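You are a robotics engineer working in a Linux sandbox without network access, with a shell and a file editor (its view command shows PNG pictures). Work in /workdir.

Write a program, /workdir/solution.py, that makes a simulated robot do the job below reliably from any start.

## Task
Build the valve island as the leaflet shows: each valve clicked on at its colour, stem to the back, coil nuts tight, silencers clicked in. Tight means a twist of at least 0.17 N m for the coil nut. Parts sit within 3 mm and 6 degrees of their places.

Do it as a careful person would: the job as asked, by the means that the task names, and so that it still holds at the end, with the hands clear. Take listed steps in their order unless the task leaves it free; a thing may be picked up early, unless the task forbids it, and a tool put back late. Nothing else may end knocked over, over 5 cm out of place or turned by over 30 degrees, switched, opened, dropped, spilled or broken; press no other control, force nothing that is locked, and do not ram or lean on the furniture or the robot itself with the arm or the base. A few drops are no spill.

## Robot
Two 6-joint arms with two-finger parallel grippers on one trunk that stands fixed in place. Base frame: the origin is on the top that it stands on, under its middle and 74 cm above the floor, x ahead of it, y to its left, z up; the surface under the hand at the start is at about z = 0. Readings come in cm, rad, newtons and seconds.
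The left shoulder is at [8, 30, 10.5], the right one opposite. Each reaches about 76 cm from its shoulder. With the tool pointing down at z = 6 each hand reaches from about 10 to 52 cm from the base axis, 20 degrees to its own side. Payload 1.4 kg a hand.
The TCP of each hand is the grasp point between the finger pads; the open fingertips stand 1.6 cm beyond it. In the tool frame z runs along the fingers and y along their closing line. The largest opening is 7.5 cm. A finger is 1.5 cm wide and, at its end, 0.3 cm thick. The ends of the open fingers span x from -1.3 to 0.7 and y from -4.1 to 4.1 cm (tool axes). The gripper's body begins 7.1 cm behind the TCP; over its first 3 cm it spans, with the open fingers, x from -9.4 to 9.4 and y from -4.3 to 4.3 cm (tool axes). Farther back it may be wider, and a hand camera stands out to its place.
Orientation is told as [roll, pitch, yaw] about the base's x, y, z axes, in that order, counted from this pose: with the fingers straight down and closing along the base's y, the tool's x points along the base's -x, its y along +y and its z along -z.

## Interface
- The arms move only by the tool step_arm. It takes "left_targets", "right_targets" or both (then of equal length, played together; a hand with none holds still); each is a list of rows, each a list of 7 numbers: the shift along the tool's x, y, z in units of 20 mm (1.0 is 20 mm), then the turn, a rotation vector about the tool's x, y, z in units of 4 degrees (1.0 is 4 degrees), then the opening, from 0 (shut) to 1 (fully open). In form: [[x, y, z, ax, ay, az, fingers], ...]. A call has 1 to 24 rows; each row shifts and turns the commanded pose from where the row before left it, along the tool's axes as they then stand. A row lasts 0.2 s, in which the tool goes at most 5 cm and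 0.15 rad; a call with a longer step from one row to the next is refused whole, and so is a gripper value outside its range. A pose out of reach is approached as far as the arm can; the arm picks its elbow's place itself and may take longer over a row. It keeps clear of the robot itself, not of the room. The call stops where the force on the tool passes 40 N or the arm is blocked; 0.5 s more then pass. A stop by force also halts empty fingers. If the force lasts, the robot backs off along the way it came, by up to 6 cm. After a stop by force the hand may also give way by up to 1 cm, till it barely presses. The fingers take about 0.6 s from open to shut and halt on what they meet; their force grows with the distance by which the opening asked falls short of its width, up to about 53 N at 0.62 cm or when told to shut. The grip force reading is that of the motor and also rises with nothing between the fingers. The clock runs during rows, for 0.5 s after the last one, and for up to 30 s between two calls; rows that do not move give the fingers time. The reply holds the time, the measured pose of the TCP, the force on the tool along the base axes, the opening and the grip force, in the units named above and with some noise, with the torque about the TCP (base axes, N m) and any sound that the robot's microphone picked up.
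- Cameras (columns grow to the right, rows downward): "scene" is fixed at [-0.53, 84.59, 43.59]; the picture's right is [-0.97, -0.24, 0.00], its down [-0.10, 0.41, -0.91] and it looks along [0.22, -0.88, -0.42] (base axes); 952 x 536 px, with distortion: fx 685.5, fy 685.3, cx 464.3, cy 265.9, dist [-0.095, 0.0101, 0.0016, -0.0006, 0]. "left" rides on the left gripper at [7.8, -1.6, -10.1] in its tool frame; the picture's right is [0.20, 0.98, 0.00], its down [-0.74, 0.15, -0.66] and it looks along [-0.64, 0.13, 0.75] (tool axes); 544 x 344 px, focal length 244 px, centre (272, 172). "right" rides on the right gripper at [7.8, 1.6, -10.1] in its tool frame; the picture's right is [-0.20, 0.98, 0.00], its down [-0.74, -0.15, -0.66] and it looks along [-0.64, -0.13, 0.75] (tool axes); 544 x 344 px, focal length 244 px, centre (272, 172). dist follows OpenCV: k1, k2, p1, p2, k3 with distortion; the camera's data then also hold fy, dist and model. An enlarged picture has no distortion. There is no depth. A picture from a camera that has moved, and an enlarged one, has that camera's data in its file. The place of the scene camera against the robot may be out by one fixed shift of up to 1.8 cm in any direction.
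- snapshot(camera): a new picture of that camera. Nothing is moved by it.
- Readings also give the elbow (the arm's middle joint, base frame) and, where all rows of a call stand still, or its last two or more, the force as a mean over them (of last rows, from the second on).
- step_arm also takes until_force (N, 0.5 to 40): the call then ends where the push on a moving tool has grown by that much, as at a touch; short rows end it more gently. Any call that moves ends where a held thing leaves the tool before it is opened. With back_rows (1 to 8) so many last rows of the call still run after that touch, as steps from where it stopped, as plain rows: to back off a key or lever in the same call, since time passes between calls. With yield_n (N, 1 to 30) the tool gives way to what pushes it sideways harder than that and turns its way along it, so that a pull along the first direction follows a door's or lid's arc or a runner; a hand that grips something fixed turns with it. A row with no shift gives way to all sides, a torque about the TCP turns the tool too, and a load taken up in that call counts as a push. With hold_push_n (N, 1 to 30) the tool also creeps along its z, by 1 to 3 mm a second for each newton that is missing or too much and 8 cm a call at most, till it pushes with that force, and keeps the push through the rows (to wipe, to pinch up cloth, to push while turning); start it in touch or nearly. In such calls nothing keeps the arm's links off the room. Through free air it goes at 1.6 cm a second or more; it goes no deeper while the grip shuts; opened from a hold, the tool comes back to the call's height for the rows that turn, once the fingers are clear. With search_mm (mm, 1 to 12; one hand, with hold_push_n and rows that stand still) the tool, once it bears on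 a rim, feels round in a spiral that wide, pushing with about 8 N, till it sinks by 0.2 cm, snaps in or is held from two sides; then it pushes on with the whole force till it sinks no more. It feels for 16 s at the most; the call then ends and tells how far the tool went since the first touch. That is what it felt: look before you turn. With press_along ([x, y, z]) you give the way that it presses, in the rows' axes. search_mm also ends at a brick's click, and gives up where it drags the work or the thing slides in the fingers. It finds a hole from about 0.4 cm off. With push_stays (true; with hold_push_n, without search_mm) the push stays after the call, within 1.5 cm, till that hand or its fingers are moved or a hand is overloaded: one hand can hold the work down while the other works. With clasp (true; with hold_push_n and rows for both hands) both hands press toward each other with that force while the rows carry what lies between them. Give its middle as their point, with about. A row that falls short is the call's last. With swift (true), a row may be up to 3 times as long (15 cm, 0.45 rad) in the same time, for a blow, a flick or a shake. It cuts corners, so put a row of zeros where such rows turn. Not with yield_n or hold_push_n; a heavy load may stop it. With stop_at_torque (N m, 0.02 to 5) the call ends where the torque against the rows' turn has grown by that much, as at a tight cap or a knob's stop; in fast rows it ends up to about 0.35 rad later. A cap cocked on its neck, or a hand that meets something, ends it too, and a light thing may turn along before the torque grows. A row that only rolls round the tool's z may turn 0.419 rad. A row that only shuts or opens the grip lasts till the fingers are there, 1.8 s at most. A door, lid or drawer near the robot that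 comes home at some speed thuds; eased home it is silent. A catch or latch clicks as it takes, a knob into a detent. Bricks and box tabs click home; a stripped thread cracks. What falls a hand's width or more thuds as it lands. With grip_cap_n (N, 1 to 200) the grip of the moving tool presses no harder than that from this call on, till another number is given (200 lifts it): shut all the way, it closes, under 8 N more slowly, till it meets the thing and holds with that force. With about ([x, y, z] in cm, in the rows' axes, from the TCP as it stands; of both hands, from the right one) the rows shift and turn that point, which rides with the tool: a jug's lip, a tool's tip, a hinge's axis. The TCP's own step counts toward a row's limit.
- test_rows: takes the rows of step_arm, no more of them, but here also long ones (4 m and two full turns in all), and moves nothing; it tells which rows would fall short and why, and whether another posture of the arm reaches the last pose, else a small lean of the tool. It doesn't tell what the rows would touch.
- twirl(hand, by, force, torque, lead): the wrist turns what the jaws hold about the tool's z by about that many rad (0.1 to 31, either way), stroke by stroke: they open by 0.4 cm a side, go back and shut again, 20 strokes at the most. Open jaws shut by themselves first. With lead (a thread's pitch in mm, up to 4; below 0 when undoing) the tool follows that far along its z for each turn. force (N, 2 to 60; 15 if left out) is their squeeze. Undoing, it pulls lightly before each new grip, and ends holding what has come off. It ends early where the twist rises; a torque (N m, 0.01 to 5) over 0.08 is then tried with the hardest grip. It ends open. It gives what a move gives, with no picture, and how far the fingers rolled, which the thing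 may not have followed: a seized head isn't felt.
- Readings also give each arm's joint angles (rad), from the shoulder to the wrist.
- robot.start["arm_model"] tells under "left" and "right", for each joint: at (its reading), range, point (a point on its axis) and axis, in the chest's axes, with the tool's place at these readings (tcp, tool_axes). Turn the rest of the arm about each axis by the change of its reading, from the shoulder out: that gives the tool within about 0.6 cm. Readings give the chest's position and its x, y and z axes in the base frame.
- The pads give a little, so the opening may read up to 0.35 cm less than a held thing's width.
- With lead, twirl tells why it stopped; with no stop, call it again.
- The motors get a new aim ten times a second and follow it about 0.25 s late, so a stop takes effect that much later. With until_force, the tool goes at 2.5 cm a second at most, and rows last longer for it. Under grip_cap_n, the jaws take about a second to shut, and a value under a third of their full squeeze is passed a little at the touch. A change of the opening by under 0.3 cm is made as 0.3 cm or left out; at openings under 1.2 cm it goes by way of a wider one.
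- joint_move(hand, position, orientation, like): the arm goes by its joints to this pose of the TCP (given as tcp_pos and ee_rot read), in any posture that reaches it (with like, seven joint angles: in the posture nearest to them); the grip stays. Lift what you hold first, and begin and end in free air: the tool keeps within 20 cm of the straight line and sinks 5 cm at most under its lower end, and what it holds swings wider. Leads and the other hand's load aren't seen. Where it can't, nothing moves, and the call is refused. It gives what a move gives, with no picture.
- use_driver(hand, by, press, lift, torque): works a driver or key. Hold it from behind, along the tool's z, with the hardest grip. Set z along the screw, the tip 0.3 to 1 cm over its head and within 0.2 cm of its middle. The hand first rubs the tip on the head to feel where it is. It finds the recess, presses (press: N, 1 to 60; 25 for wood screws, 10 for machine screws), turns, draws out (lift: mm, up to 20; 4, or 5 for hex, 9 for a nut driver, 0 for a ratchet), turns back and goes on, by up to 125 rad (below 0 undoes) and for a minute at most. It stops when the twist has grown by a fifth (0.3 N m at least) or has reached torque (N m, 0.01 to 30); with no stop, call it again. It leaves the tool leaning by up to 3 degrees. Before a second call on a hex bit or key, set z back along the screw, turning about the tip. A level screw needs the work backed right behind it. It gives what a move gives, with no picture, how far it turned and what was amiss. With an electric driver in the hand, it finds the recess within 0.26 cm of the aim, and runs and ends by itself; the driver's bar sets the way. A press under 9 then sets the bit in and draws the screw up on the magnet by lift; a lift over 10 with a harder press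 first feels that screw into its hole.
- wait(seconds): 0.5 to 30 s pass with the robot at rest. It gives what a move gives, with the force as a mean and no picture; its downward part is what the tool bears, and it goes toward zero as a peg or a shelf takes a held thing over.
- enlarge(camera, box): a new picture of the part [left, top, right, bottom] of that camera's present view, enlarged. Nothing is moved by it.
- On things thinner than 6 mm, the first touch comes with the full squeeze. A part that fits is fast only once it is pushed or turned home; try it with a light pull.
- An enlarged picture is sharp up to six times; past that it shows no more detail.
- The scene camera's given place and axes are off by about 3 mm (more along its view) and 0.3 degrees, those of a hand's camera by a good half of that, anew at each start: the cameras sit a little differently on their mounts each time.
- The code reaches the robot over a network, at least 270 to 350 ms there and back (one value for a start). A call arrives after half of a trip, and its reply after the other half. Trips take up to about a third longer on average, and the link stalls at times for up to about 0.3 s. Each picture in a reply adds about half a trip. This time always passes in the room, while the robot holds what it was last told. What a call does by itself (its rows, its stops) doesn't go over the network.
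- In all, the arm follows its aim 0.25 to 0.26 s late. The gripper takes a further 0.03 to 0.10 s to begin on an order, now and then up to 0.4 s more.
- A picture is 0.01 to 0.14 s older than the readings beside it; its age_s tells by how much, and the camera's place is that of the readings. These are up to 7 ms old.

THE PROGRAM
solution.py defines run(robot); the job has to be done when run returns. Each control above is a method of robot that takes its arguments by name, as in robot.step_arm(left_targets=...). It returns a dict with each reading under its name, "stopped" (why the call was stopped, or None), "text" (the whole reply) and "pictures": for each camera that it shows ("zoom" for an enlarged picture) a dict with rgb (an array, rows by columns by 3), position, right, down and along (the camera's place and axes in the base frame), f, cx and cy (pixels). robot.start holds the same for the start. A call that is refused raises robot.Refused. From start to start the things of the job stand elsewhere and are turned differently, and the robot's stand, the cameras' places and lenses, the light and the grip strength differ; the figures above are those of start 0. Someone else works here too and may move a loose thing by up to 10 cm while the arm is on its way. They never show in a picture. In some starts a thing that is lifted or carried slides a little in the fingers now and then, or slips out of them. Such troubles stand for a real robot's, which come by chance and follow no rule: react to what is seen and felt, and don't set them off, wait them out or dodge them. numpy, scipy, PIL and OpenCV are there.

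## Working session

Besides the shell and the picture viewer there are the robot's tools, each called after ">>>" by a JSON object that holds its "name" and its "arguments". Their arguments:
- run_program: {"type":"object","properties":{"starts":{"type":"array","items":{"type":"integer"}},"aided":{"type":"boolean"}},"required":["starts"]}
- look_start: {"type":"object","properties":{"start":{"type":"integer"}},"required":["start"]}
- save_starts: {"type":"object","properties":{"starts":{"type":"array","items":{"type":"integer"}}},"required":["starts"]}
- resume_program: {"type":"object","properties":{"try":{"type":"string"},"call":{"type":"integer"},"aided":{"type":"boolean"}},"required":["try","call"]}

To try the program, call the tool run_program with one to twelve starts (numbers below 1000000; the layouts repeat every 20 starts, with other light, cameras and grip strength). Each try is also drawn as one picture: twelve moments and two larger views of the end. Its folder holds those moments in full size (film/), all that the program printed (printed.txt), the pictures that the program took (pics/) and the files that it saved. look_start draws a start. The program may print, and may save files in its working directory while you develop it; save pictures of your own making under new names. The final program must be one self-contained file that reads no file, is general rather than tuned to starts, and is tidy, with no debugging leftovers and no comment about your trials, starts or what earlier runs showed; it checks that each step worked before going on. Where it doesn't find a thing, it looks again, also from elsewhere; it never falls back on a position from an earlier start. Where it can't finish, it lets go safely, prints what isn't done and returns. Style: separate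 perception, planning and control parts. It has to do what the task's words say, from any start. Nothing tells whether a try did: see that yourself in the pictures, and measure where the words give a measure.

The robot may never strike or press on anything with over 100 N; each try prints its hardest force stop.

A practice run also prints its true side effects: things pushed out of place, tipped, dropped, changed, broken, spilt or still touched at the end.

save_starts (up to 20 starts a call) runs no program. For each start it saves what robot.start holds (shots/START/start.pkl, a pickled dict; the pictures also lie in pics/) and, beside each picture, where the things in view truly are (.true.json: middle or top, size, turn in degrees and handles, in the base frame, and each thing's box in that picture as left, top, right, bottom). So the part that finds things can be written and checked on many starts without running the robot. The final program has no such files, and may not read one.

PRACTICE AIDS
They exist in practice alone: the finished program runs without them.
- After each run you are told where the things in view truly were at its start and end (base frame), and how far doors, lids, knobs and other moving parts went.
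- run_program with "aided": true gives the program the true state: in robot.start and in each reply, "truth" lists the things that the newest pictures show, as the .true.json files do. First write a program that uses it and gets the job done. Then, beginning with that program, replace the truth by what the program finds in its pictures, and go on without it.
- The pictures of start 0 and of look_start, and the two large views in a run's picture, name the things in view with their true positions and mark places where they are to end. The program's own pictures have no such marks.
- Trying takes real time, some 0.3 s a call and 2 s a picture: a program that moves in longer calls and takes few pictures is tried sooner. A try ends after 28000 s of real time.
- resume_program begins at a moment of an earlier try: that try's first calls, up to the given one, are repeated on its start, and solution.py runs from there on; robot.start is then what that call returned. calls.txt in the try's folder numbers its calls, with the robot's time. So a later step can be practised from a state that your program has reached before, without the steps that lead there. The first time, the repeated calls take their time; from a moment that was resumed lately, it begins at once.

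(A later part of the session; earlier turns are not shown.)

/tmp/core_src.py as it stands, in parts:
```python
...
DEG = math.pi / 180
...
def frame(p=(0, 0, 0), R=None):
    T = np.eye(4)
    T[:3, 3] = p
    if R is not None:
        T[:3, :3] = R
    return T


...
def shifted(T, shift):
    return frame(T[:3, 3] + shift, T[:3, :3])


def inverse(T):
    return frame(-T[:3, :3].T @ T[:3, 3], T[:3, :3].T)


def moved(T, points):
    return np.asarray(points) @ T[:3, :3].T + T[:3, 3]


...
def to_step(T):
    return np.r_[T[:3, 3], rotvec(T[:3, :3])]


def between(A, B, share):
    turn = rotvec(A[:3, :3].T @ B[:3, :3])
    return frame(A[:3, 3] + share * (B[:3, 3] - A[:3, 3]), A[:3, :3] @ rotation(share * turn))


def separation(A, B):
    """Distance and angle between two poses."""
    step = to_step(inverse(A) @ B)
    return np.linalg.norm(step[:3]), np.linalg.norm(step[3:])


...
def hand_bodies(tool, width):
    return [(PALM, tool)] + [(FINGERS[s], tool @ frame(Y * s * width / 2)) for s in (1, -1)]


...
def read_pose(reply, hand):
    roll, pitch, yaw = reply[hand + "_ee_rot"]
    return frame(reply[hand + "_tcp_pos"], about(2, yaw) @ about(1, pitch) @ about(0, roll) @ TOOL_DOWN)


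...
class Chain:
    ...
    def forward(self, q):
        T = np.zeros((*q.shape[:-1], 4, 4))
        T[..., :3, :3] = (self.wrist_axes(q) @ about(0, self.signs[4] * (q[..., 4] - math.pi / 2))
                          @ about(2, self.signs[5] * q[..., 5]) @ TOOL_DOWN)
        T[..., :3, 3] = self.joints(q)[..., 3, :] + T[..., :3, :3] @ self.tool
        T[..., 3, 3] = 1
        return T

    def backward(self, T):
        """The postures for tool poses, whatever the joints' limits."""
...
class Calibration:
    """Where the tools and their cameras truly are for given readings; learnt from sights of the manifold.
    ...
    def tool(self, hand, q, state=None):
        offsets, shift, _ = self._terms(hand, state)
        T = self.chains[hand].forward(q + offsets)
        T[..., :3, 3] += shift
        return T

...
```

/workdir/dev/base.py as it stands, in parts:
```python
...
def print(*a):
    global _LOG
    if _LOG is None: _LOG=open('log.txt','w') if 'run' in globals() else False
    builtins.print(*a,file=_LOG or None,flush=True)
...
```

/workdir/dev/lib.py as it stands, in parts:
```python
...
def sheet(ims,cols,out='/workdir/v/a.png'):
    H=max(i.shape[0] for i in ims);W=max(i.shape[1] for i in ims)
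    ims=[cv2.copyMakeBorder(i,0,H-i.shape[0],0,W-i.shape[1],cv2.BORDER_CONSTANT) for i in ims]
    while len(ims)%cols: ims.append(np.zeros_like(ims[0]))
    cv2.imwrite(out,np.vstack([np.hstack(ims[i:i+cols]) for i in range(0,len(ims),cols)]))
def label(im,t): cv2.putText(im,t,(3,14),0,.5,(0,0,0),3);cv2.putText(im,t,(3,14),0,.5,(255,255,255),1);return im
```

```bash
cd /workdir; cat > src/h_control.py <<'E'


# ======================================================================================
# Control: moving an arm whose joints are soft and have friction
# ======================================================================================

FULL_OPENING = 7.5


class Trouble(Exception):
    """A step did not go as planned."""


class Friction:
    """How far each joint's aim leads it at rest: a bias, plus a band in the direction that it last moved."""

    BANDS = np.array([0.005, 0.016, 0.017, 0.018, 0.011, 0.013])

    def __init__(self):
        self.state = np.c_[np.zeros(6), self.BANDS]
        self.covariance = np.array([np.diag([0.3 * b, 0.3 * b]) ** 2 for b in self.BANDS])

    def lead(self, sides):
        return self.state[:, 0] + sides * self.state[:, 1]

    def side(self, lead):
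        return np.clip((lead - self.state[:, 0]) / self.state[:, 1], -1, 1)

    def learn(self, lead, sides, sliding, travel):
        for j, band in enumerate(self.BANDS):
            change = min(travel, 0.5) + 0.01
            P = self.covariance[j] + change * np.diag([0.4 * band, 0.2 * band]) ** 2
            row = np.array([1, sides[j]])
            miss = lead[j] - row @ self.state[j]
            if abs(sides[j]) == 1 and (sliding[j] or miss * sides[j] > 0):
                gain = P @ row / (row @ P @ row + 0.0007 ** 2)
                self.state[j] += gain * miss
                P = P - np.outer(gain, row @ P)
            self.state[j, 1] = np.clip(self.state[j, 1], 0.4 * band, 2 * band)
            self.covariance[j] = P


class Arm:
    """One arm. Postures are readings of the joints; poses are true poses, as far as they are known."""

    def __init__(self, robot, hand, calibration):
        self.robot, self.hand, self.calibration = robot, hand, calibration
        self.chain, self.friction = calibration.chains[hand], Friction()
        self.opening, self.clicked, self.in_step = FULL_OPENING, False, True
        self.aim = read_pose(robot.start, hand)
        self._read(robot.start)

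    def _read(self, reply):
        self.reply = reply
        self.q = self.chain.backward(read_pose(reply, self.hand))
        self.width = reply[self.hand + "_width"]
        self.clicked = self.clicked or "click" in reply["text"]

    @property
    def pose(self):
        return self.calibration.tool(self.hand, self.q)

    def posture(self, T):
        return self.calibration.posture(self.hand, T)

    def _play(self, aims, **options):
        """Plays commanded poses, one row each. Tells whether all of them ran."""
        for first in range(0, len(aims), 24):
            part, rows = aims[first:first + 24], []
            for before, after in zip([self.aim, *part], part):
                step = to_step(inverse(before) @ after)
                rows.append([*(step[:3] / 2).tolist(), *(step[3:] / (4 * DEG)).tolist(), self.opening / FULL_OPENING])
            reply = self.robot.step_arm(**{self.hand + "_targets": rows}, **options)
            self._read(reply)
            self.aim = part[-1]
            if reply["stopped"] or "out of reach" in reply["text"]:
                self._lose_step()
                return False
        return True

    def _lose_step(self):
        """The robot has changed the commanded pose by itself; it now lies near the reading."""
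        self.aim, self.in_step = self.chain.forward(self.q), False

    def get_in_step(self):
        """Makes the commanded pose known again. The hand must be in free air."""
        if not self.in_step:
            position, orientation = self.reply[self.hand + "_tcp_pos"], self.reply[self.hand + "_ee_rot"]
            aim = read_pose(self.reply, self.hand)
            try:
                self._read(self.robot.joint_move(hand=self.hand, position=position, orientation=orientation))
            except self.robot.Refused:
                return
            self.aim, self.in_step = aim, True

    def _aims(self, postures):
        """Commanded poses for joint aims, with no step longer than a row may be."""
        aims = [self.aim]
        for T in self.chain.forward(np.clip(postures, self.chain.limits[:, 0] + 0.003, self.chain.limits[:, 1] - 0.003)):
            distance, angle = separation(aims[-1], T)
            count = int(max(distance / 4.6, angle / 0.14)) + 1
            aims += [between(aims[-1], T, k / count) for k in range(1, count + 1)]
        return aims[1:]

    def follow(self, path, speed, rest=0, free=True, push=0.0):
        """Goes through postures at a speed in cm a row, with the aims leading by the joints' friction.

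        Free tells that the hand touches nothing; push is added to the last aim.
        """
        start, lead = self.q, self.chain.backward(self.aim) - self.q
        path = eased(self.chain, np.vstack([start, path]), speed)
        sides, anchor, aims = 0.7 * self.friction.side(lead), start, []
        for q in path:
            moving = np.abs(q - anchor) > 0.0006
            sides, anchor = np.where(moving, np.sign(q - anchor), sides), np.where(moving, q, anchor)
            aims.append(q + self.friction.lead(sides))
        aims = np.array(aims) + np.linspace(0, 1, len(aims) + 1)[1:, None] * push
        aims = self._aims(aims)
        ran = self._play(aims + aims[-1:] * rest)
        if ran and free:
            travel = np.abs(np.diff(np.vstack([start, path]), axis=0)).sum(0)
            sliding = ((self.q - start) * sides > 0.001) | (travel > 0.1)
            self.friction.learn(self.chain.backward(self.aim) - self.q, sides, sliding, travel.max())
        return ran

    def line(self, T, speed=1.5, **options):
        """Goes straight to a pose."""
        start = self.pose
        return self.follow(self.posture([between(start, T, s) for s in np.linspace(0, 1, 7)[1:]]), speed, **options)

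    def settle(self, T, within, tries=5):
        """Works the tool to within a distance of a pose that is near. Returns the distance that is left."""
        for _ in range(tries):
            if self.miss(T) < within or not self.follow(self.posture(T)[None], 0.5, rest=2):
                break
        return self.miss(T)

    def miss(self, T):
        distance, angle = separation(self.pose, T)
        return max(distance, 4 * angle)

    def fingers(self, opening, force=None):
        self.opening = float(np.clip(opening, 0, FULL_OPENING))
        options = {} if force is None else {"grip_cap_n": force}
        self._play([self.aim] * 3, **options)


def eased(chain, path, speed):
    """Postures along a path, one a row, that start and end gently."""
    share = np.linspace(0, len(path) - 1, 8 * len(path))
    fine = np.array([np.interp(share, np.arange(len(path)), column) for column in path.T]).T
    steps = np.maximum(np.linalg.norm(np.diff(chain.forward(fine)[:, :3, 3], axis=0), axis=1),
                       25 * np.linalg.norm(np.diff(fine, axis=0), axis=1))
    along = np.r_[0, np.cumsum(steps + 1e-9)]
    count = int(along[-1] / speed) + min(4, 1 + int(2 * along[-1] / speed))
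    pace = np.minimum(np.minimum(np.arange(count) + 1.5, count - np.arange(count)), 4)
    marks = np.cumsum(pace) / pace.sum() * along[-1]
    return np.array([np.interp(marks, along, column) for column in fine.T]).T
E
cd dev; cat > t.py <<'E'
from lib import *
d=pickle.load(open('../shots/0/start.pkl','rb'));cal=Calibration(d);ch=cal.chains['left'];TC=cal.mounts['left']
skin=np.vstack([moved(T,s.corners) for s,T in hand_bodies(np.eye(4),0)]+[TC[:3,3]+[[0,0,0],[2,0,0],[2,0,-2],[1,0,1]]])
S=np.array([cal.rest['left'],[0,0,1.55,1.35,1.57,0],[0.5,-0.3,1.9,1.4,2.3,-1.8],[0.5,0,1.7,1.3,1.1,1.8],[0.2,0,1.7,1.3,0.9,1.6],[0,-0.3,1.9,1.4,1.2,1.3],[-0.5,0,1.5,1.3,1.3,1.3],[-0.6,-0.1,1.7,1.4,1.1,1.8],[-0.8,-0.4,1.75,1.35,1.57,0.8]])
for a,b in zip(S,S[1:]):
    T=ch.forward(np.linspace(a,b,30));P=np.einsum('nij,kj->nki',T[:,:3,:3],skin)+T[:,None,:3,3]
    print(b,'minz',P[:,:,2].min(1)[::6],'maxx',P[:,:,0].max(1)[::6],'y %.0f %.0f'%(P[:,:,1].min(),P[:,:,1].max()),'pole %.0f'%np.hypot(P[:,:,0],P[:,:,1]).min(),'cam',(T[-1]@TC)[:3,3],(T[-1]@TC)[:3,2])
E
python t.py
```

```text
[0.   0.   1.55 1.35 1.57 0.  ] minz [10.168 11.943 13.562 15.035 16.356] maxx [49.272 47.874 46.402 44.81  43.115] y 25 34 pole 35 cam [23.844 28.297 26.997] [ 0.804  0.133 -0.579]
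[ 0.5 -0.3  1.9  1.4  2.3 -1.8] minz [17.338 17.503 18.501 19.846 21.437] maxx [41.638 40.836 38.997 35.983 33.935] y 16 38 pole 26 cam [30.494 32.007 37.142] [ 0.117 -0.048 -0.992]
[0.5 0.  1.7 1.3 1.1 1.8] minz [22.145 18.744 15.488 14.487 15.98 ] maxx [33.505 32.919 35.208 34.384 35.976] y 1 36 pole 19 cam [28.274  2.803 32.432] [-0.033  0.233 -0.972]
[0.2 0.  1.7 1.3 0.9 1.6] minz [18.024 18.498 18.993 19.509 20.044] maxx [35.375 36.184 36.933 37.62  38.242] y 1 30 pole 26 cam [32.524 10.795 35.106] [-0.005  0.033 -0.999]
[ 0.  -0.3  1.9  1.4  1.2  1.3] minz [20.447 20.077 19.592 19.053 18.468] maxx [38.709 37.703 36.603 35.378 34.045] y 9 34 pole 28 cam [24.535 16.261 31.842] [ 0.175  0.337 -0.925]
[-0.5  0.   1.5  1.3  1.3  1.3] minz [17.948 18.8   19.599 20.345 21.038] maxx [32.863 34.89  36.513 37.662 38.911] y 14 49 pole 28 cam [37.032 31.554 34.288] [ 0.095  0.541 -0.836]
[-0.6 -0.1  1.7  1.4  1.1  1.8] minz [21.574 21.285 21.026 20.788 20.563] maxx [39.852 39.288 38.674 38.611 38.919] y 30 49 pole 46 cam [37.846 35.794 34.788] [-0.222  0.076 -0.972]
[-0.8  -0.4   1.75  1.35  1.57  0.8 ] minz [20.38  20.536 20.69  20.909 21.063] maxx [39.095 35.956 32.697 30.314 27.874] y 30 51 pole 38 cam [22.668 32.873 30.369] [ 0.049  0.845 -0.532]
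```

```bash
cd /workdir; ls runs/006_start4/pics | head -8; cat runs/006_start4/pics/$(ls runs/006_start4/pics | grep json | sed -n 5p); df -h /workdir | tail -1; du -sh runs
cat > dev/build.sh <<'E'
#!/bin/bash
# build.sh [extra files...]: solution.py = src parts + extras (default: the job's entry point)
cd /workdir
if [ $# -eq 0 ]; then cat src/[a-z]_*.py > solution.py; else cat src/[a-y]_*.py "$@" > solution.py; fi
python -m py_compile solution.py
E
chmod +x dev/build.sh
cat > dev/logp.py <<'E'

import builtins,pickle,time
np.set_printoptions(precision=3,suppress=True,linewidth=170)
_LOG=open('log.txt','w')
def log(*a): builtins.print(*a,file=_LOG,flush=True)
E
cat > dev/e_survey.py <<'E'
SV=np.array([[0,0,1.55,1.35,1.57,0],[0.5,-0.3,1.9,1.4,2.3,-1.8],[0.5,0,1.7,1.3,1.1,1.8],[0.2,0,1.7,1.3,0.9,1.6],[0,-0.3,1.9,1.4,1.2,1.3],[-0.5,0,1.5,1.3,1.3,1.3],[-0.6,-0.1,1.7,1.4,1.1,1.8],[-0.8,-0.4,1.75,1.35,1.57,0.8]])
def run(robot):
    cal=Calibration(robot.start);out=[]
    arms={h:Arm(robot,h,cal) for h in HANDS}
    for h,a in arms.items():
        a.opening=0.4
        for k,q in enumerate(SV):
            ok=a.follow(q[None],3.5,rest=1)
            log(h,k,ok,a.reply['time_s'],'err',(a.q-q)*1000,'bias',a.friction.state[:,0]*1000,'band',a.friction.state[:,1]*1000)
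            if k<7:
                r=robot.snapshot(camera=h);p=r['pictures'][h]
                out.append(dict(h=h,pic={**p,'rgb':cv2.imencode('.png',p['rgb'])[1]},truth=r.get('truth'),width=a.width,keys=list(r)))
    pickle.dump(dict(start={k:v for k,v in robot.start.items() if k!='pictures'}|{'pictures':{c:{k:v for k,v in p.items() if k!='rgb'} for c,p in robot.start['pictures'].items()}},shots=out),open('survey.pkl','wb'))
    if TEST:
      rng=np.random.default_rng(0)
      for h,a in arms.items():
        a.follow(SV[:1],3.5)
        for k in range(5):
            T=frame([rng.uniform(19,29),rng.uniform(-5,15)*(1 if h=='left' else -1),rng.uniform(11,13)],TOOL_DOWN)
            a.follow(a.posture(shifted(T,2*Z))[None],3.);a.line(T,1,rest=1)
            for d in ([0,0,0],[.15,-.1,0],[-.05,.08,0],[0,0,-1.5]):
                T=shifted(T,d);m=[]
                for i in range(5):
                    a.follow(a.posture(T)[None],0.5,rest=2);m.append(a.miss(T))
                    if m[-1]<.025: break
                log(h,d,np.array(m),(a.q-a.posture(T))*1000)
        a.follow(SV[:1],3.5);a.follow(SV[-1:],3.5)
TEST=True
E
dev/build.sh dev/logp.py dev/e_survey.py
```

```text
000_left.json
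000_left.png
000_right.json
000_right.png
000_scene.json
000_scene.png
001_zoom.json
001_zoom.png
{"position": [19.28, 0.83, 20.64], "right": [-0.1585, 0.9872, 0.0149], "down": [0.7608, 0.1125, 0.6392], "along": [0.6293, 0.1126, -0.7689], "f": 244.5, "cx": 272.0, "cy": 172.0, "age_s": 0.037}/dev/vda        252G  1.8G   80G   3% /
299M	runs
```

>>> {"name": "run_program", "arguments": {"starts": [0], "aided": true}}

```text
start 0: the program ran to its end; ended at 438 s after 246 calls; force stops 0; side effects: none; picture: runs/010_start0/film.png
truly, at the start (base frame, cm): black gasket middle [43.2, 23.8, 1.6], turned -90.0 degrees; solenoid coil middle [15.9, -12.4, 1.4], turned -139.0 degrees; black gasket middle [43.2, 17.8, 1.6], turned -90.0 degrees; black gasket middle [43.2, 11.8, 1.6], turned -90.0 degrees; solenoid coil middle [29.4, -5.6, 1.4], turned -143.0 degrees; red valve middle [33.6, 9.7, 1.6], turned -39.0 degrees; coil nut middle [17.9, 30.4, 0.7], turned 109.0 degrees; yellow valve middle [32.9, 33.0, 3.4], turned -93.0 degrees; coil nut middle [13.6, 20.4, 0.7], turned -145.0 degrees; blue valve middle [32.9, 25.1, 1.6], turned 129.0 degrees; coil nut middle [31.5, 40.2, 0.7], turned -71.0 degrees; silencer middle [43.2, 5.8, 2.9], turned -90.0 degrees; silencer middle [43.2, 0.8, 2.9], turned -90.0 degrees; baffle nut middle [20.7, -37.0, 9.4], turned -90.0 degrees; filter bowl middle [20.7, -37.0, 8.2], turned -90.0 degrees; bowl guard middle [20.7, -37.0, 7.7], turned -90.0 degrees
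truly, at the end (base frame, cm): black gasket middle [43.2, 23.8, 1.6], turned -90.0 degrees; solenoid coil middle [15.9, -12.4, 1.4], turned -139.0 degrees; black gasket middle [43.2, 17.8, 1.6], turned -90.0 degrees; solenoid coil middle [15.8, -4.1, 1.4], turned 40.0 degrees; black gasket middle [43.2, 11.8, 1.6], turned -90.0 degrees; solenoid coil middle [29.4, -5.6, 1.4], turned -143.0 degrees; red valve middle [33.6, 9.7, 1.6], turned -39.0 degrees; coil nut middle [17.9, 30.4, 0.7], turned 109.0 degrees; yellow valve middle [32.9, 33.0, 3.4], turned -93.0 degrees; coil nut middle [13.6, 20.4, 0.7], turned -145.0 degrees; blue valve middle [32.9, 25.1, 1.6], turned 129.0 degrees; coil nut middle [31.5, 40.2, 0.7], turned -71.0 degrees; silencer middle [43.2, 5.8, 2.9], turned -90.0 degrees; silencer middle [43.2, 0.8, 2.9], turned -90.0 degrees; baffle nut middle [20.7, -37.0, 9.4], turned -90.0 degrees; filter bowl middle [20.7, -37.0, 8.2], turned -90.0 degrees
```

```bash
cd /workdir; cat runs/010_start0/log.txt | cut -c1-200 | sed 's/  */ /g'; python -c "
import pickle;d=pickle.load(open('runs/010_start0/survey.pkl','rb'));print(d['shots'][0]['keys'])"
```

```text
left 0 True 2.3 err [-1.242 -0.866 5.278 -5.819 0.497 -1.206] bias [ 0.695 0.516 -3.147 3.472 -0.294 0.716] band [ 4.537 15.656 14.903 15.686 10.804 12.523]
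left 1 True 10.6 err [-1.384 -4.444 1.085 11.049 -7.888 -3.235] bias [ 1.469 3.991 -3.998 -2.965 5.727 3.217] band [ 5.076 14.767 14.686 11.121 12.381 11.876]
left 2 True 19.2 err [ 5.234 6.114 -3.807 -9.251 8.309 4.822] bias [-1.986 0.504 -1.826 3.071 1.001 0.471] band [ 4.029 12.168 13.066 7.977 15.887 9.833]
left 3 True 22.1 err [ 4.406 0.771 6.385 -1.042 4.085 5.532] bias [-4.417 0.031 -5.747 3.72 -2.029 -2.9 ] band [ 5.678 12.456 10.67 8.358 16.709 11.894]
left 4 True 25.2 err [-2.518 -1.662 -9.437 3.767 4.941 -3.83 ] bias [-2.887 1.315 1.567 0.79 -4.931 0.006] band [ 5.18 12.125 12.552 7.608 14.768 11.132]
left 5 True 28.7 err [ 0.26 0.029 8.074 4.007 -0.233 9.906] bias [-3.064 1.296 -3.685 -1.821 -4.753 -6.403] band [ 5.226 12.115 15.305 8.973 14.814 7.777]
left 6 True 32.0 err [-1.285 2.862 -0.571 -1.034 -4.066 -7.725] bias [-2.185 -0.587 -3.31 -1.14 -2.205 -0.422] band [ 5.005 13.066 15.495 9.317 13.368 9.31 ]
left 7 True 35.9 err [ -5.112 -11.066 7.249 -1.624 -1.157 1.857] bias [ 1.325 8.079 -9. -0.064 -1.452 -1.57 ] band [ 4.127 10.866 14.052 8.782 13.747 9.999]
right 0 True 38.1 err [ 2.432 -4.124 4.099 5.617 2.663 -0.553] bias [-1.241 2.271 -2.26 -3.099 -1.453 0.303] band [ 5.993 14.183 18.808 15.52 9.837 12.758]
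right 1 True 46.4 err [ -2.664 -3.724 10.776 4.044 -12.214 -7.323] bias [ 0.262 5.181 -8.647 -6.274 7.85 5.957] band [ 7. 13.435 14.476 14.709 12.298 11.285]
right 2 True 55.0 err [ 4.889 9.508 -12.639 -10.363 17.815 5.225] bias [-2.972 -0.313 -0.395 -0.283 -2.408 2.942] band [ 6.03 9.467 10.198 10.377 19.67 9.113]
right 3 True 57.9 err [-2.999 9.555 -2.091 2.72 -5.203 2.426] bias [-1.317 -6.179 0.907 -1.957 1.453 1.462] band [ 4.909 13.04 10.963 9.358 18.625 10.015]
right 4 True 61.0 err [-3.015 -3.074 -4.936 -1.025 5.613 0.937] bias [ 0.52 -3.804 4.735 -1.159 -1.851 0.751] band [ 4.313 12.427 11.946 9.562 16.426 10.201]
right 5 True 64.5 err [ 5.989 -2.799 9.178 -1.631 5.239 -2.137] bias [-3.553 -1.986 -1.237 -0.098 -5.849 2.413] band [ 5.37 13.382 15.074 9.005 15.38 9.785]
right 6 True 67.6 err [-1.056 -1.792 6.755 -4.943 -1.25 5.298] bias [-2.829 -0.805 -5.696 3.167 -5.064 -0.827] band [ 5.188 12.789 12.838 10.643 14.936 7.785]
right 7 True 71.5 err [-2.787 -7.264 -1.261 5.116 -1.681 2.799] bias [-0.915 4.884 -4.706 -0.216 -3.972 -2.65 ] band [ 4.71 11.345 13.089 12.335 15.49 8.719]
left [0, 0, 0] [0.078 0.226 0.571 0.225 0.187] [ 0.387 1.121 4.967 -0.31 0.786 0.382]
left [0.15, -0.1, 0] [0.167 0.137 0.2 0.206 0.161] [-0.221 4.958 -1.41 6.294 -1.064 -0.25 ]
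left [-0.05, 0.08, 0] [0.175 0.074 0.089 0.158 0.033] [-0.448 -0.168 -0.873 1.041 0. -0.448]
left [0, 0, -1.5] [0.16 0.08 0.092 0.057 0.078] [ 0.305 -0.81 -0.397 2.461 -1.558 0.304]
left [0, 0, 0] [0.094 0.129 0.081 0.076 0.069] [ 0.722 5.191 -1.578 2.04 -0.19 0.714]
left [0.15, -0.1, 0] [0.051 0.07 0.079 0.096 0.08 ] [-0.876 4.777 -0.651 0.753 -2.281 1.113]
left [-0.05, 0.08, 0] [0.044 0.099 0.091 0.052 0.1 ] [-0.904 -0.799 1.898 2.412 -0.819 1.092]
left [0, 0, -1.5] [0.089 0.058 0.056 0.039 0.036] [ 0.976 -0.328 1.323 -0.995 0. -0.024]
left [0, 0, 0] [0.232 0.033 0.106 0.192 0.063] [-0.118 0.484 -2.826 1.587 0.657 -0.119]
left [0.15, -0.1, 0] [0.034 0.119 0.062 0.012] [ 1.174 1.27 -1.583 1.627 1.508 1.175]
left [-0.05, 0.08, 0] [0.107 0.119 0.06 0.082 0.076] [ 1.523 0.705 -3.306 2.6 0. -0.477]
left [0, 0, -1.5] [0.118 0.136 0.2 0.043 0.022] [-0.139 -0.44 0.799 -0.359 0. -2.139]
left [0, 0, 0] [0.164 0.116 0.038 0.024] [ 0.778 0.066 -0.831 -0.055 0.572 -1.222]
left [0.15, -0.1, 0] [0.045 0.086 0.117 0.044 0.111] [-1.24 1.658 -0.921 5.082 -0.387 -3.248]
left [-0.05, 0.08, 0] [0.14 0.088 0.133 0.101 0.066] [-0.86 -0.391 -0.843 -1.55 -0.499 -0.861]
left [0, 0, -1.5] [0.079 0.088 0.068 0.073 0.082] [-1.22 -1.394 -1.214 -0.175 -0.505 -3.221]
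left [0, 0, 0] [0.347 0.468 0.439 0.311 0.426] [ -0.89 0.165 -0.324 -17.04 -0.448 1.044]
left [0.15, -0.1, 0] [0.737 0.479 0.611 0.759 0.478] [ 0.934 -1.792 9.05 -25.254 -1.078 0.869]
left [-0.05, 0.08, 0] [0.519 0.482 0.506 0.48 0.499] [ -1.17 0.342 0.291 -20.632 -0.133 -1.265]
left [0, 0, -1.5] [0.331 0.096 0.097 0.127 0.049] [ 0.683 -0.712 -0.056 0.768 0. -4.317]
right [0, 0, 0] [0.055 0.073 0.114 0.153 0.084] [ 0.982 -0.931 -1.77 1.34 -1.467 0.983]
right [0.15, -0.1, 0] [0.044 0.024] [ 0.764 0.149 -0.373 0.104 2.826 2.765]
right [-0.05, 0.08, 0] [0.017] [ 1.537 -1.082 0.407 -0.797 1.355 0.536]
right [0, 0, -1.5] [0.069 0.07 0.079 0.119 0.085] [ 2.794 1.306 1.648 -1.599 1.471 0.795]
right [0, 0, 0] [0.161 0.018] [ 0.423 1.374 -1.055 1.267 1.218 0.424]
right [0.15, -0.1, 0] [0.075 0.077 0.015] [-0.685 -0.763 1.218 -2.031 -1.231 -2.684]
right [-0.05, 0.08, 0] [0.069 0.046 0.059 0.042 0.025] [ 0.715 0.579 -0.459 1.464 1.222 0.715]
right [0, 0, -1.5] [0.118 0.06 0.04 0.118 0.146] [ 0.654 -0.28 4.339 0.148 -0.55 2.648]
right [0, 0, 0] [0.066 0.064 0.054 0.037 0.05 ] [-2.1 2.395 -2.789 1.708 -1.508 -4.101]
right [0.15, -0.1, 0] [0.087 0.062 0.034 0.078 0.13 ] [-4.62 -2.683 0.671 -2.308 -1.157 -6.622]
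right [-0.05, 0.08, 0] [0.059 0.077 0.082 0.069 0.102] [ 0.178 2.722 0.878 -0.581 2.624 0.182]
right [0, 0, -1.5] [0.21 0.178 0.043 0.087 0.053] [ 0.404 -0.675 2.478 -1.803 0. -1.596]
right [0, 0, 0] [0.295 0.38 0.392 0.077 0.318] [ 3.413 3.833 -11.771 -0.417 2.048 1.386]
right [0.15, -0.1, 0] [0.115 0.079 0.132 0.128 0.025] [-0.096 -0.85 0.932 -1.589 -1.314 -0.095]
right [-0.05, 0.08, 0] [0.044 0.062 0.054 0.029 0.377] [ 0.55 0.03 12.539 -1.182 0.574 2.522]
right [0, 0, -1.5] [0.24 0.137 0.069 0.06 0.109] [-1.589 0.626 -3.888 6.083 -0.203 0.409]
right [0, 0, 0] [0.336 0.242 0.169 0.174 0.168] [ 0.894 -0.757 5.29 0.466 -0.106 0.887]
right [0.15, -0.1, 0] [0.135 0.084 0.172 0.141 0.091] [-1.758 1.756 -3.82 2.064 0. -5.758]
right [-0.05, 0.08, 0] [0.102 0.115 0.13 0.223 0.236] [-0.987 0.135 7.497 -0.615 0.867 1.004]
right [0, 0, -1.5] [0.161 0.1 0.079 0.031 0.037] [-0.593 0.401 -1.673 1.272 0. -0.593]
['stopped', 'text', 'taken', 'truth', 'pictures']
```

```bash
cd /workdir; cat > dev/e_stair.py <<'E'
def run(robot):
    cal=Calibration(robot.start);out=[]
    a=Arm(robot,'left',cal);a.opening=0.4
    a.follow(np.array([[0,0,1.55,1.35,1.57,0]]),3.5)
    for P in ([24,8,10],[20,14,8]):
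        a.follow(a.posture(frame(P,TOOL_DOWN))[None],3.,rest=3)
        aim=a.chain.backward(a.aim)
        for d,n,rest in ((.002,28,2),(-.002,40,2),(.005,16,2),(-.005,16,5),(0.04,1,2),(0,4,2),(-.045,1,2),(0,4,2)):
            for k in range(n):
                aim=aim+d*np.array([1,-1,1,-1,1,1])
                a._play([a.chain.forward(aim)]*(1+rest))
                out.append(np.r_[a.reply['time_s'],aim,a.q,np.array(a.reply['left_joint angles'])[[0,1,3,4,5,6]]])
    np.save('stair.npy',np.array(out))
E
dev/build.sh dev/logp.py dev/e_stair.py
```

```text
(no output)
```

>>> {"name": "run_program", "arguments": {"starts": [0], "aided": true}}

```text
start 0: the program ran to its end; ended at 342 s after 223 calls; force stops 0; side effects: none; picture: runs/011_start0/film.png
truly, at the start (base frame, cm): black gasket middle [43.2, 23.8, 1.6], turned -90.0 degrees; solenoid coil middle [15.9, -12.4, 1.4], turned -139.0 degrees; black gasket middle [43.2, 17.8, 1.6], turned -90.0 degrees; black gasket middle [43.2, 11.8, 1.6], turned -90.0 degrees; solenoid coil middle [29.4, -5.6, 1.4], turned -143.0 degrees; red valve middle [33.6, 9.7, 1.6], turned -39.0 degrees; coil nut middle [17.9, 30.4, 0.7], turned 109.0 degrees; yellow valve middle [32.9, 33.0, 3.4], turned -93.0 degrees; coil nut middle [13.6, 20.4, 0.7], turned -145.0 degrees; blue valve middle [32.9, 25.1, 1.6], turned 129.0 degrees; coil nut middle [31.5, 40.2, 0.7], turned -71.0 degrees; silencer middle [43.2, 5.8, 2.9], turned -90.0 degrees; silencer middle [43.2, 0.8, 2.9], turned -90.0 degrees; baffle nut middle [20.7, -37.0, 9.4], turned -90.0 degrees; filter bowl middle [20.7, -37.0, 8.2], turned -90.0 degrees; bowl guard middle [20.7, -37.0, 7.7], turned -90.0 degrees
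truly, at the end (base frame, cm): black gasket middle [43.2, 23.8, 1.6], turned -90.0 degrees; black gasket middle [43.2, 17.8, 1.6], turned -90.0 degrees; solenoid coil middle [15.8, -4.1, 1.4], turned 40.0 degrees; black gasket middle [43.2, 11.8, 1.6], turned -90.0 degrees; red valve middle [33.6, 9.7, 1.6], turned -39.0 degrees; coil nut middle [17.9, 30.4, 0.7], turned 109.0 degrees; yellow valve middle [32.9, 33.0, 3.4], turned -93.0 degrees; coil nut middle [13.6, 20.4, 0.7], turned -145.0 degrees; blue valve middle [32.9, 25.1, 1.6], turned 129.0 degrees; coil nut middle [31.5, 40.2, 0.7], turned -71.0 degrees; silencer middle [43.2, 5.8, 2.9], turned -90.0 degrees; silencer middle [43.2, 0.8, 2.9], turned -90.0 degrees; bowl guard middle [20.7, -37.0, 7.7], turned -90.0 degrees; new element middle [20.7, -24.0, 1.7], turned -90.0 degrees; air filter leaflet middle [47.6, -39.0, 13.3], turned -90.0 degrees; scrap tray middle [21.7, -53.5, 1.5], turned -90.0 degrees
```

```bash
cd /workdir/dev; cat > plot.py <<'E'
import cv2,numpy as np
def plot(series,W=520,H=240,title='',x=None,pts=True):
    im=np.full((H,W,3),255,np.uint8);ys=np.concatenate([np.asarray(s,float) for s in series]);lo,hi=np.nanmin(ys),np.nanmax(ys)+1e-9
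    cols=[(200,0,0),(0,0,220),(0,140,0),(160,0,160),(0,150,200),(90,90,90)]
    y0=int(H-10-(0-lo)/(hi-lo)*(H-30));cv2.line(im,(0,y0),(W,y0),(200,200,200))
    for s,c in zip(series,cols):
        xs=np.arange(len(s)) if x is None else np.asarray(x,float)
        P=np.c_[10+(xs-xs.min())/(np.ptp(xs)+1e-9)*(W-20),H-10-(np.asarray(s)-lo)/(hi-lo)*(H-30)].astype(np.int32)
        cv2.polylines(im,[P],False,c,1,cv2.LINE_AA)
        if pts:
            for p in P: cv2.circle(im,tuple(map(int,p)),1,c,-1)
    cv2.putText(im,f'{title} [{lo:.3g},{hi:.3g}]',(4,13),0,.45,(0,0,0),1);return im
E
cat > t.py <<'E'
from lib import *
from plot import plot
D=np.load('../runs/011_start0/stair.npy');n=len(D)//2;ims=[]
for j in range(6):
  for S in (D[:n],D[n:]):
    a,q,r=S[:,1+j]*1000,S[:,7+j]*1000,S[:,13+j]*1000
    ims.append(plot([a-a[0],q-a[0],a-q,r-a[0]],title=f'J{j+1} aim,q,lag,reading',W=760,H=220))
sheet(ims,2)
print(np.round((D[:30,7:13]-D[:30,13:19])*1000,1).std(0))
E
python t.py
```

```text
[0.796 0.794 1.077 0.982 0.817 0.636]
```

View /workdir/v/a.png

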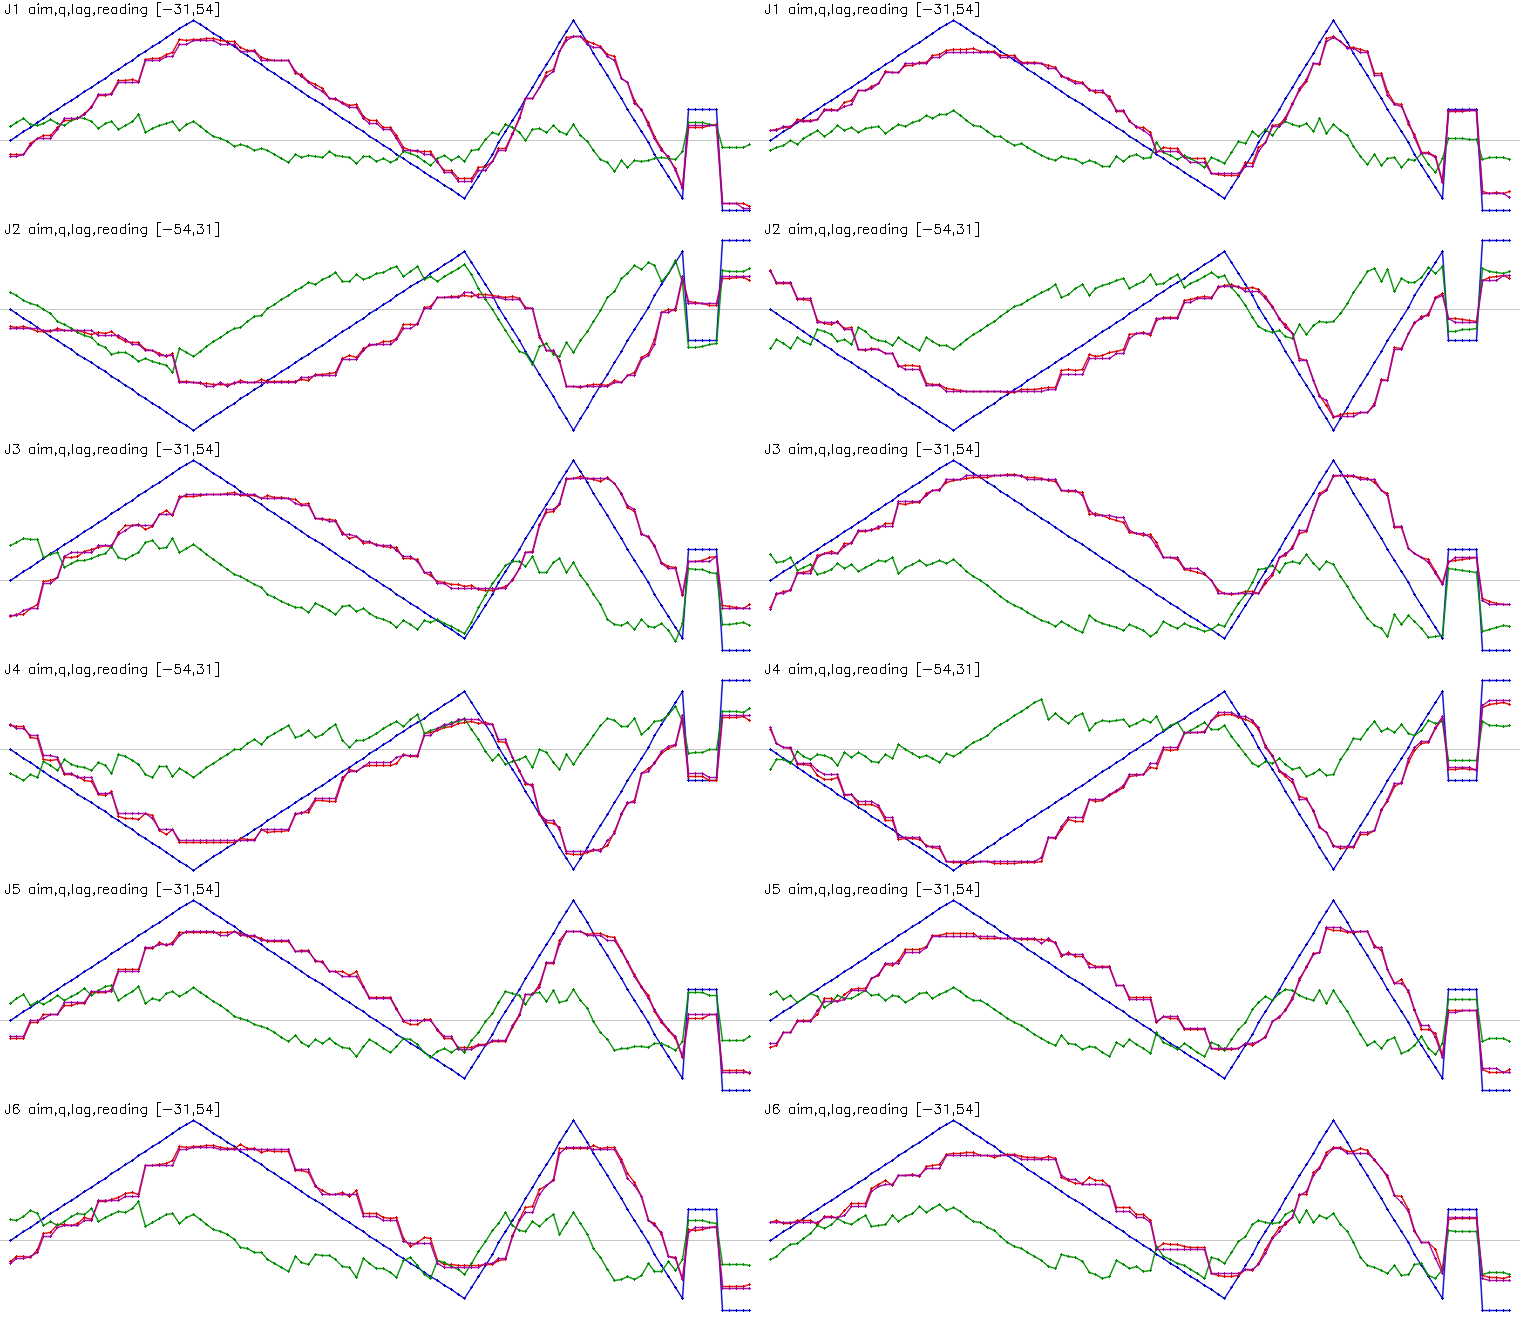

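```bash
cd /workdir; cat > dev/e_settle.py <<'E'
def jac(a,q):
    P=a.chain.forward(q+1e-5*np.eye(7,6))[:,:3,3];return ((P[:6]-P[6])/1e-5).T
def pulse(a,T,gain):
    q0=a.q;e=a.posture(T)-q0;J=jac(a,q0)
    want=T[:3,3]-a.pose[:3,3]
    e[3:]*=np.abs(e[3:])>0.008
    e[:3]=np.linalg.solve(J[:,:3],want-J[:,3:]@e[3:])
    e[:3]*=np.abs(e[:3])*np.linalg.norm(J[:,:3],axis=0)>0.02
    s=np.sign(e);aim=q0+gain*e+a.friction.lead(s);mid=q0+e+a.friction.lead(0*s)
    a._play(list(a.chain.forward(np.array([aim,aim,aim,mid]))))
    a.friction.learn(aim-a.q,s,(a.q-q0)*s>0.001,0.03)
def dither(a,T,st):
    g=a.posture(T)
    if st.get('c') is None: st['c']=a.friction.lead(0)
    b=Friction.BANDS*np.array([1.2,1,1,.7,1,.9])*np.array([1,1,-1,1,1,1])
    A=[g+st['c']+b*amp*(-1)**k for k,amp in enumerate(np.linspace(1.6,.7,10)) for _ in range(2)]+[g+st['c']]
    a._play(list(a.chain.forward(np.array(A))))
    st['c']=st['c']+(g-a.q)*.8
def run(robot):
    cal=Calibration(robot.start)
    a=Arm(robot,'left',cal);a.opening=0.4
    a.follow(np.array([[0,0,1.55,1.35,1.57,0]]),3.5)
    for mode in ('pulse1','pulse.6','dither'):
      rng=np.random.default_rng(0);R=[]
      for k in range(6):
            T=frame([rng.uniform(19,29),rng.uniform(3,18),rng.uniform(9,10)],TOOL_DOWN);st={}
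            a.follow(a.posture(shifted(T,2*Z))[None],3.);a.line(T,1,rest=1)
            for d in ([0,0,0],[.15,-.1,0],[-.05,.08,0]):
                T=shifted(T,d);m=[]
                for i in range(5):
                    if mode=='dither': dither(a,T,st)
                    else: pulse(a,T,1 if mode=='pulse1' else .6)
                    m.append(np.linalg.norm((a.pose-T)[:3,3]))
                R.append(m+[separation(a.pose,T)[1]])
      R=np.array(R);log(mode,'mean',R.mean(0),'max',R.max(0),'best so far: mean',np.minimum.accumulate(R[:,:5],1).mean(0),'max',np.minimum.accumulate(R[:,:5],1).max(0))
E
dev/build.sh dev/logp.py dev/e_settle.py
```

```text
(no output)
```

>>> {"name": "run_program", "arguments": {"starts": [7], "aided": true}}

```text
start 7: the program ran to its end; ended at 854 s after 307 calls; force stops 0; side effects: none; picture: runs/012_start7/film.png
truly, at the start (base frame, cm): black gasket middle [48.3, 8.4, 1.6], turned -91.0 degrees; solenoid coil middle [16.4, -15.6, 1.4], turned 117.0 degrees; black gasket middle [48.2, 2.8, 1.6], turned -90.0 degrees; solenoid coil middle [27.3, -24.2, 1.4], turned -92.0 degrees; black gasket middle [48.2, -3.2, 1.6], turned -90.0 degrees; solenoid coil middle [37.8, -15.8, 1.4], turned 174.0 degrees; red valve middle [38.5, -8.4, 3.4], turned -86.0 degrees; coil nut middle [23.0, 15.9, 0.7], turned 156.0 degrees; yellow valve middle [40.2, 8.0, 1.6], turned -103.0 degrees; coil nut middle [30.0, 18.3, 0.7], turned -36.0 degrees; blue valve middle [37.9, -0.9, 1.6], turned 166.0 degrees; coil nut middle [35.3, 20.2, 0.7], turned -52.0 degrees; silencer middle [42.2, -10.8, 0.9], turned 178.0 degrees; silencer middle [36.5, -23.8, 0.9], turned -10.0 degrees; valve ball middle [43.7, 36.0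, 2.1], turned -90.0 degrees; valve ball middle [43.7, 40.4, 2.1], turned -90.0 degrees
truly, at the end (base frame, cm): black gasket middle [48.3, 8.4, 1.6], turned -91.0 degrees; solenoid coil middle [16.4, -15.6, 1.4], turned 117.0 degrees; black gasket middle [48.2, 2.8, 1.6], turned -90.0 degrees; solenoid coil middle [27.3, -24.2, 1.4], turned -92.0 degrees; black gasket middle [48.2, -3.2, 1.6], turned -90.0 degrees; solenoid coil middle [37.8, -15.8, 1.4], turned 174.0 degrees; red valve middle [38.5, -8.4, 3.4], turned -86.0 degrees; coil nut middle [23.0, 15.9, 0.7], turned 156.0 degrees; yellow valve middle [40.2, 8.0, 1.6], turned -103.0 degrees; blue valve middle [37.9, -0.9, 1.6], turned 166.0 degrees; coil nut middle [35.3, 20.2, 0.7], turned -52.0 degrees; silencer middle [42.2, -10.8, 0.9], turned 178.0 degrees; silencer middle [36.5, -23.8, 0.9], turned -10.0 degrees; new element middle [25.7, -39.0, 1.7], turned -90.0 degrees; bowl guard middle [25.7, -52.0, 7.7], turned -90.0 degrees; air filter leaflet middle [52.6, -54.0, 13.3], turned -90.0 degrees
```

```bash
cd /workdir; cat runs/012*/log.txt
```

```text
pulse1 mean [0.131 0.118 0.098 0.078 0.067 0.006] max [0.28  0.346 0.385 0.206 0.176 0.013] best so far: mean [0.131 0.096 0.076 0.051 0.043] max [0.28  0.207 0.159 0.094 0.091]
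pulse.6 mean [0.129 0.084 0.074 0.07  0.073 0.006] max [0.264 0.187 0.156 0.163 0.29  0.016] best so far: mean [0.129 0.082 0.057 0.049 0.045] max [0.264 0.187 0.123 0.12  0.09 ]
dither mean [0.13  0.097 0.11  0.09  0.111 0.004] max [0.356 0.161 0.179 0.312 0.312 0.006] best so far: mean [0.13  0.075 0.064 0.055 0.05 ] max [0.356 0.142 0.142 0.132 0.132]
```

```bash
cd /workdir; sed -i 's/^TEST=True/TEST=False/' dev/e_survey.py; dev/build.sh dev/logp.py dev/e_survey.py; cd dev; cat >> lib.py <<'E'
def load_survey(path):
    d=pickle.load(open(path,'rb'))
    for s in d['shots']: s['pic']['rgb']=cv2.imdecode(s['pic']['rgb'],1)
    return d
E
cat > t.py <<'E'
from lib import *
d=load_survey('../runs/010_start0/survey.pkl')
sheet([label(s['pic']['rgb'][::-1,::-1,::-1].copy(),s['h']+str(i%7)) for i,s in enumerate(d['shots'])][:12],3)
E
python t.py
```

```text
(no output)
```

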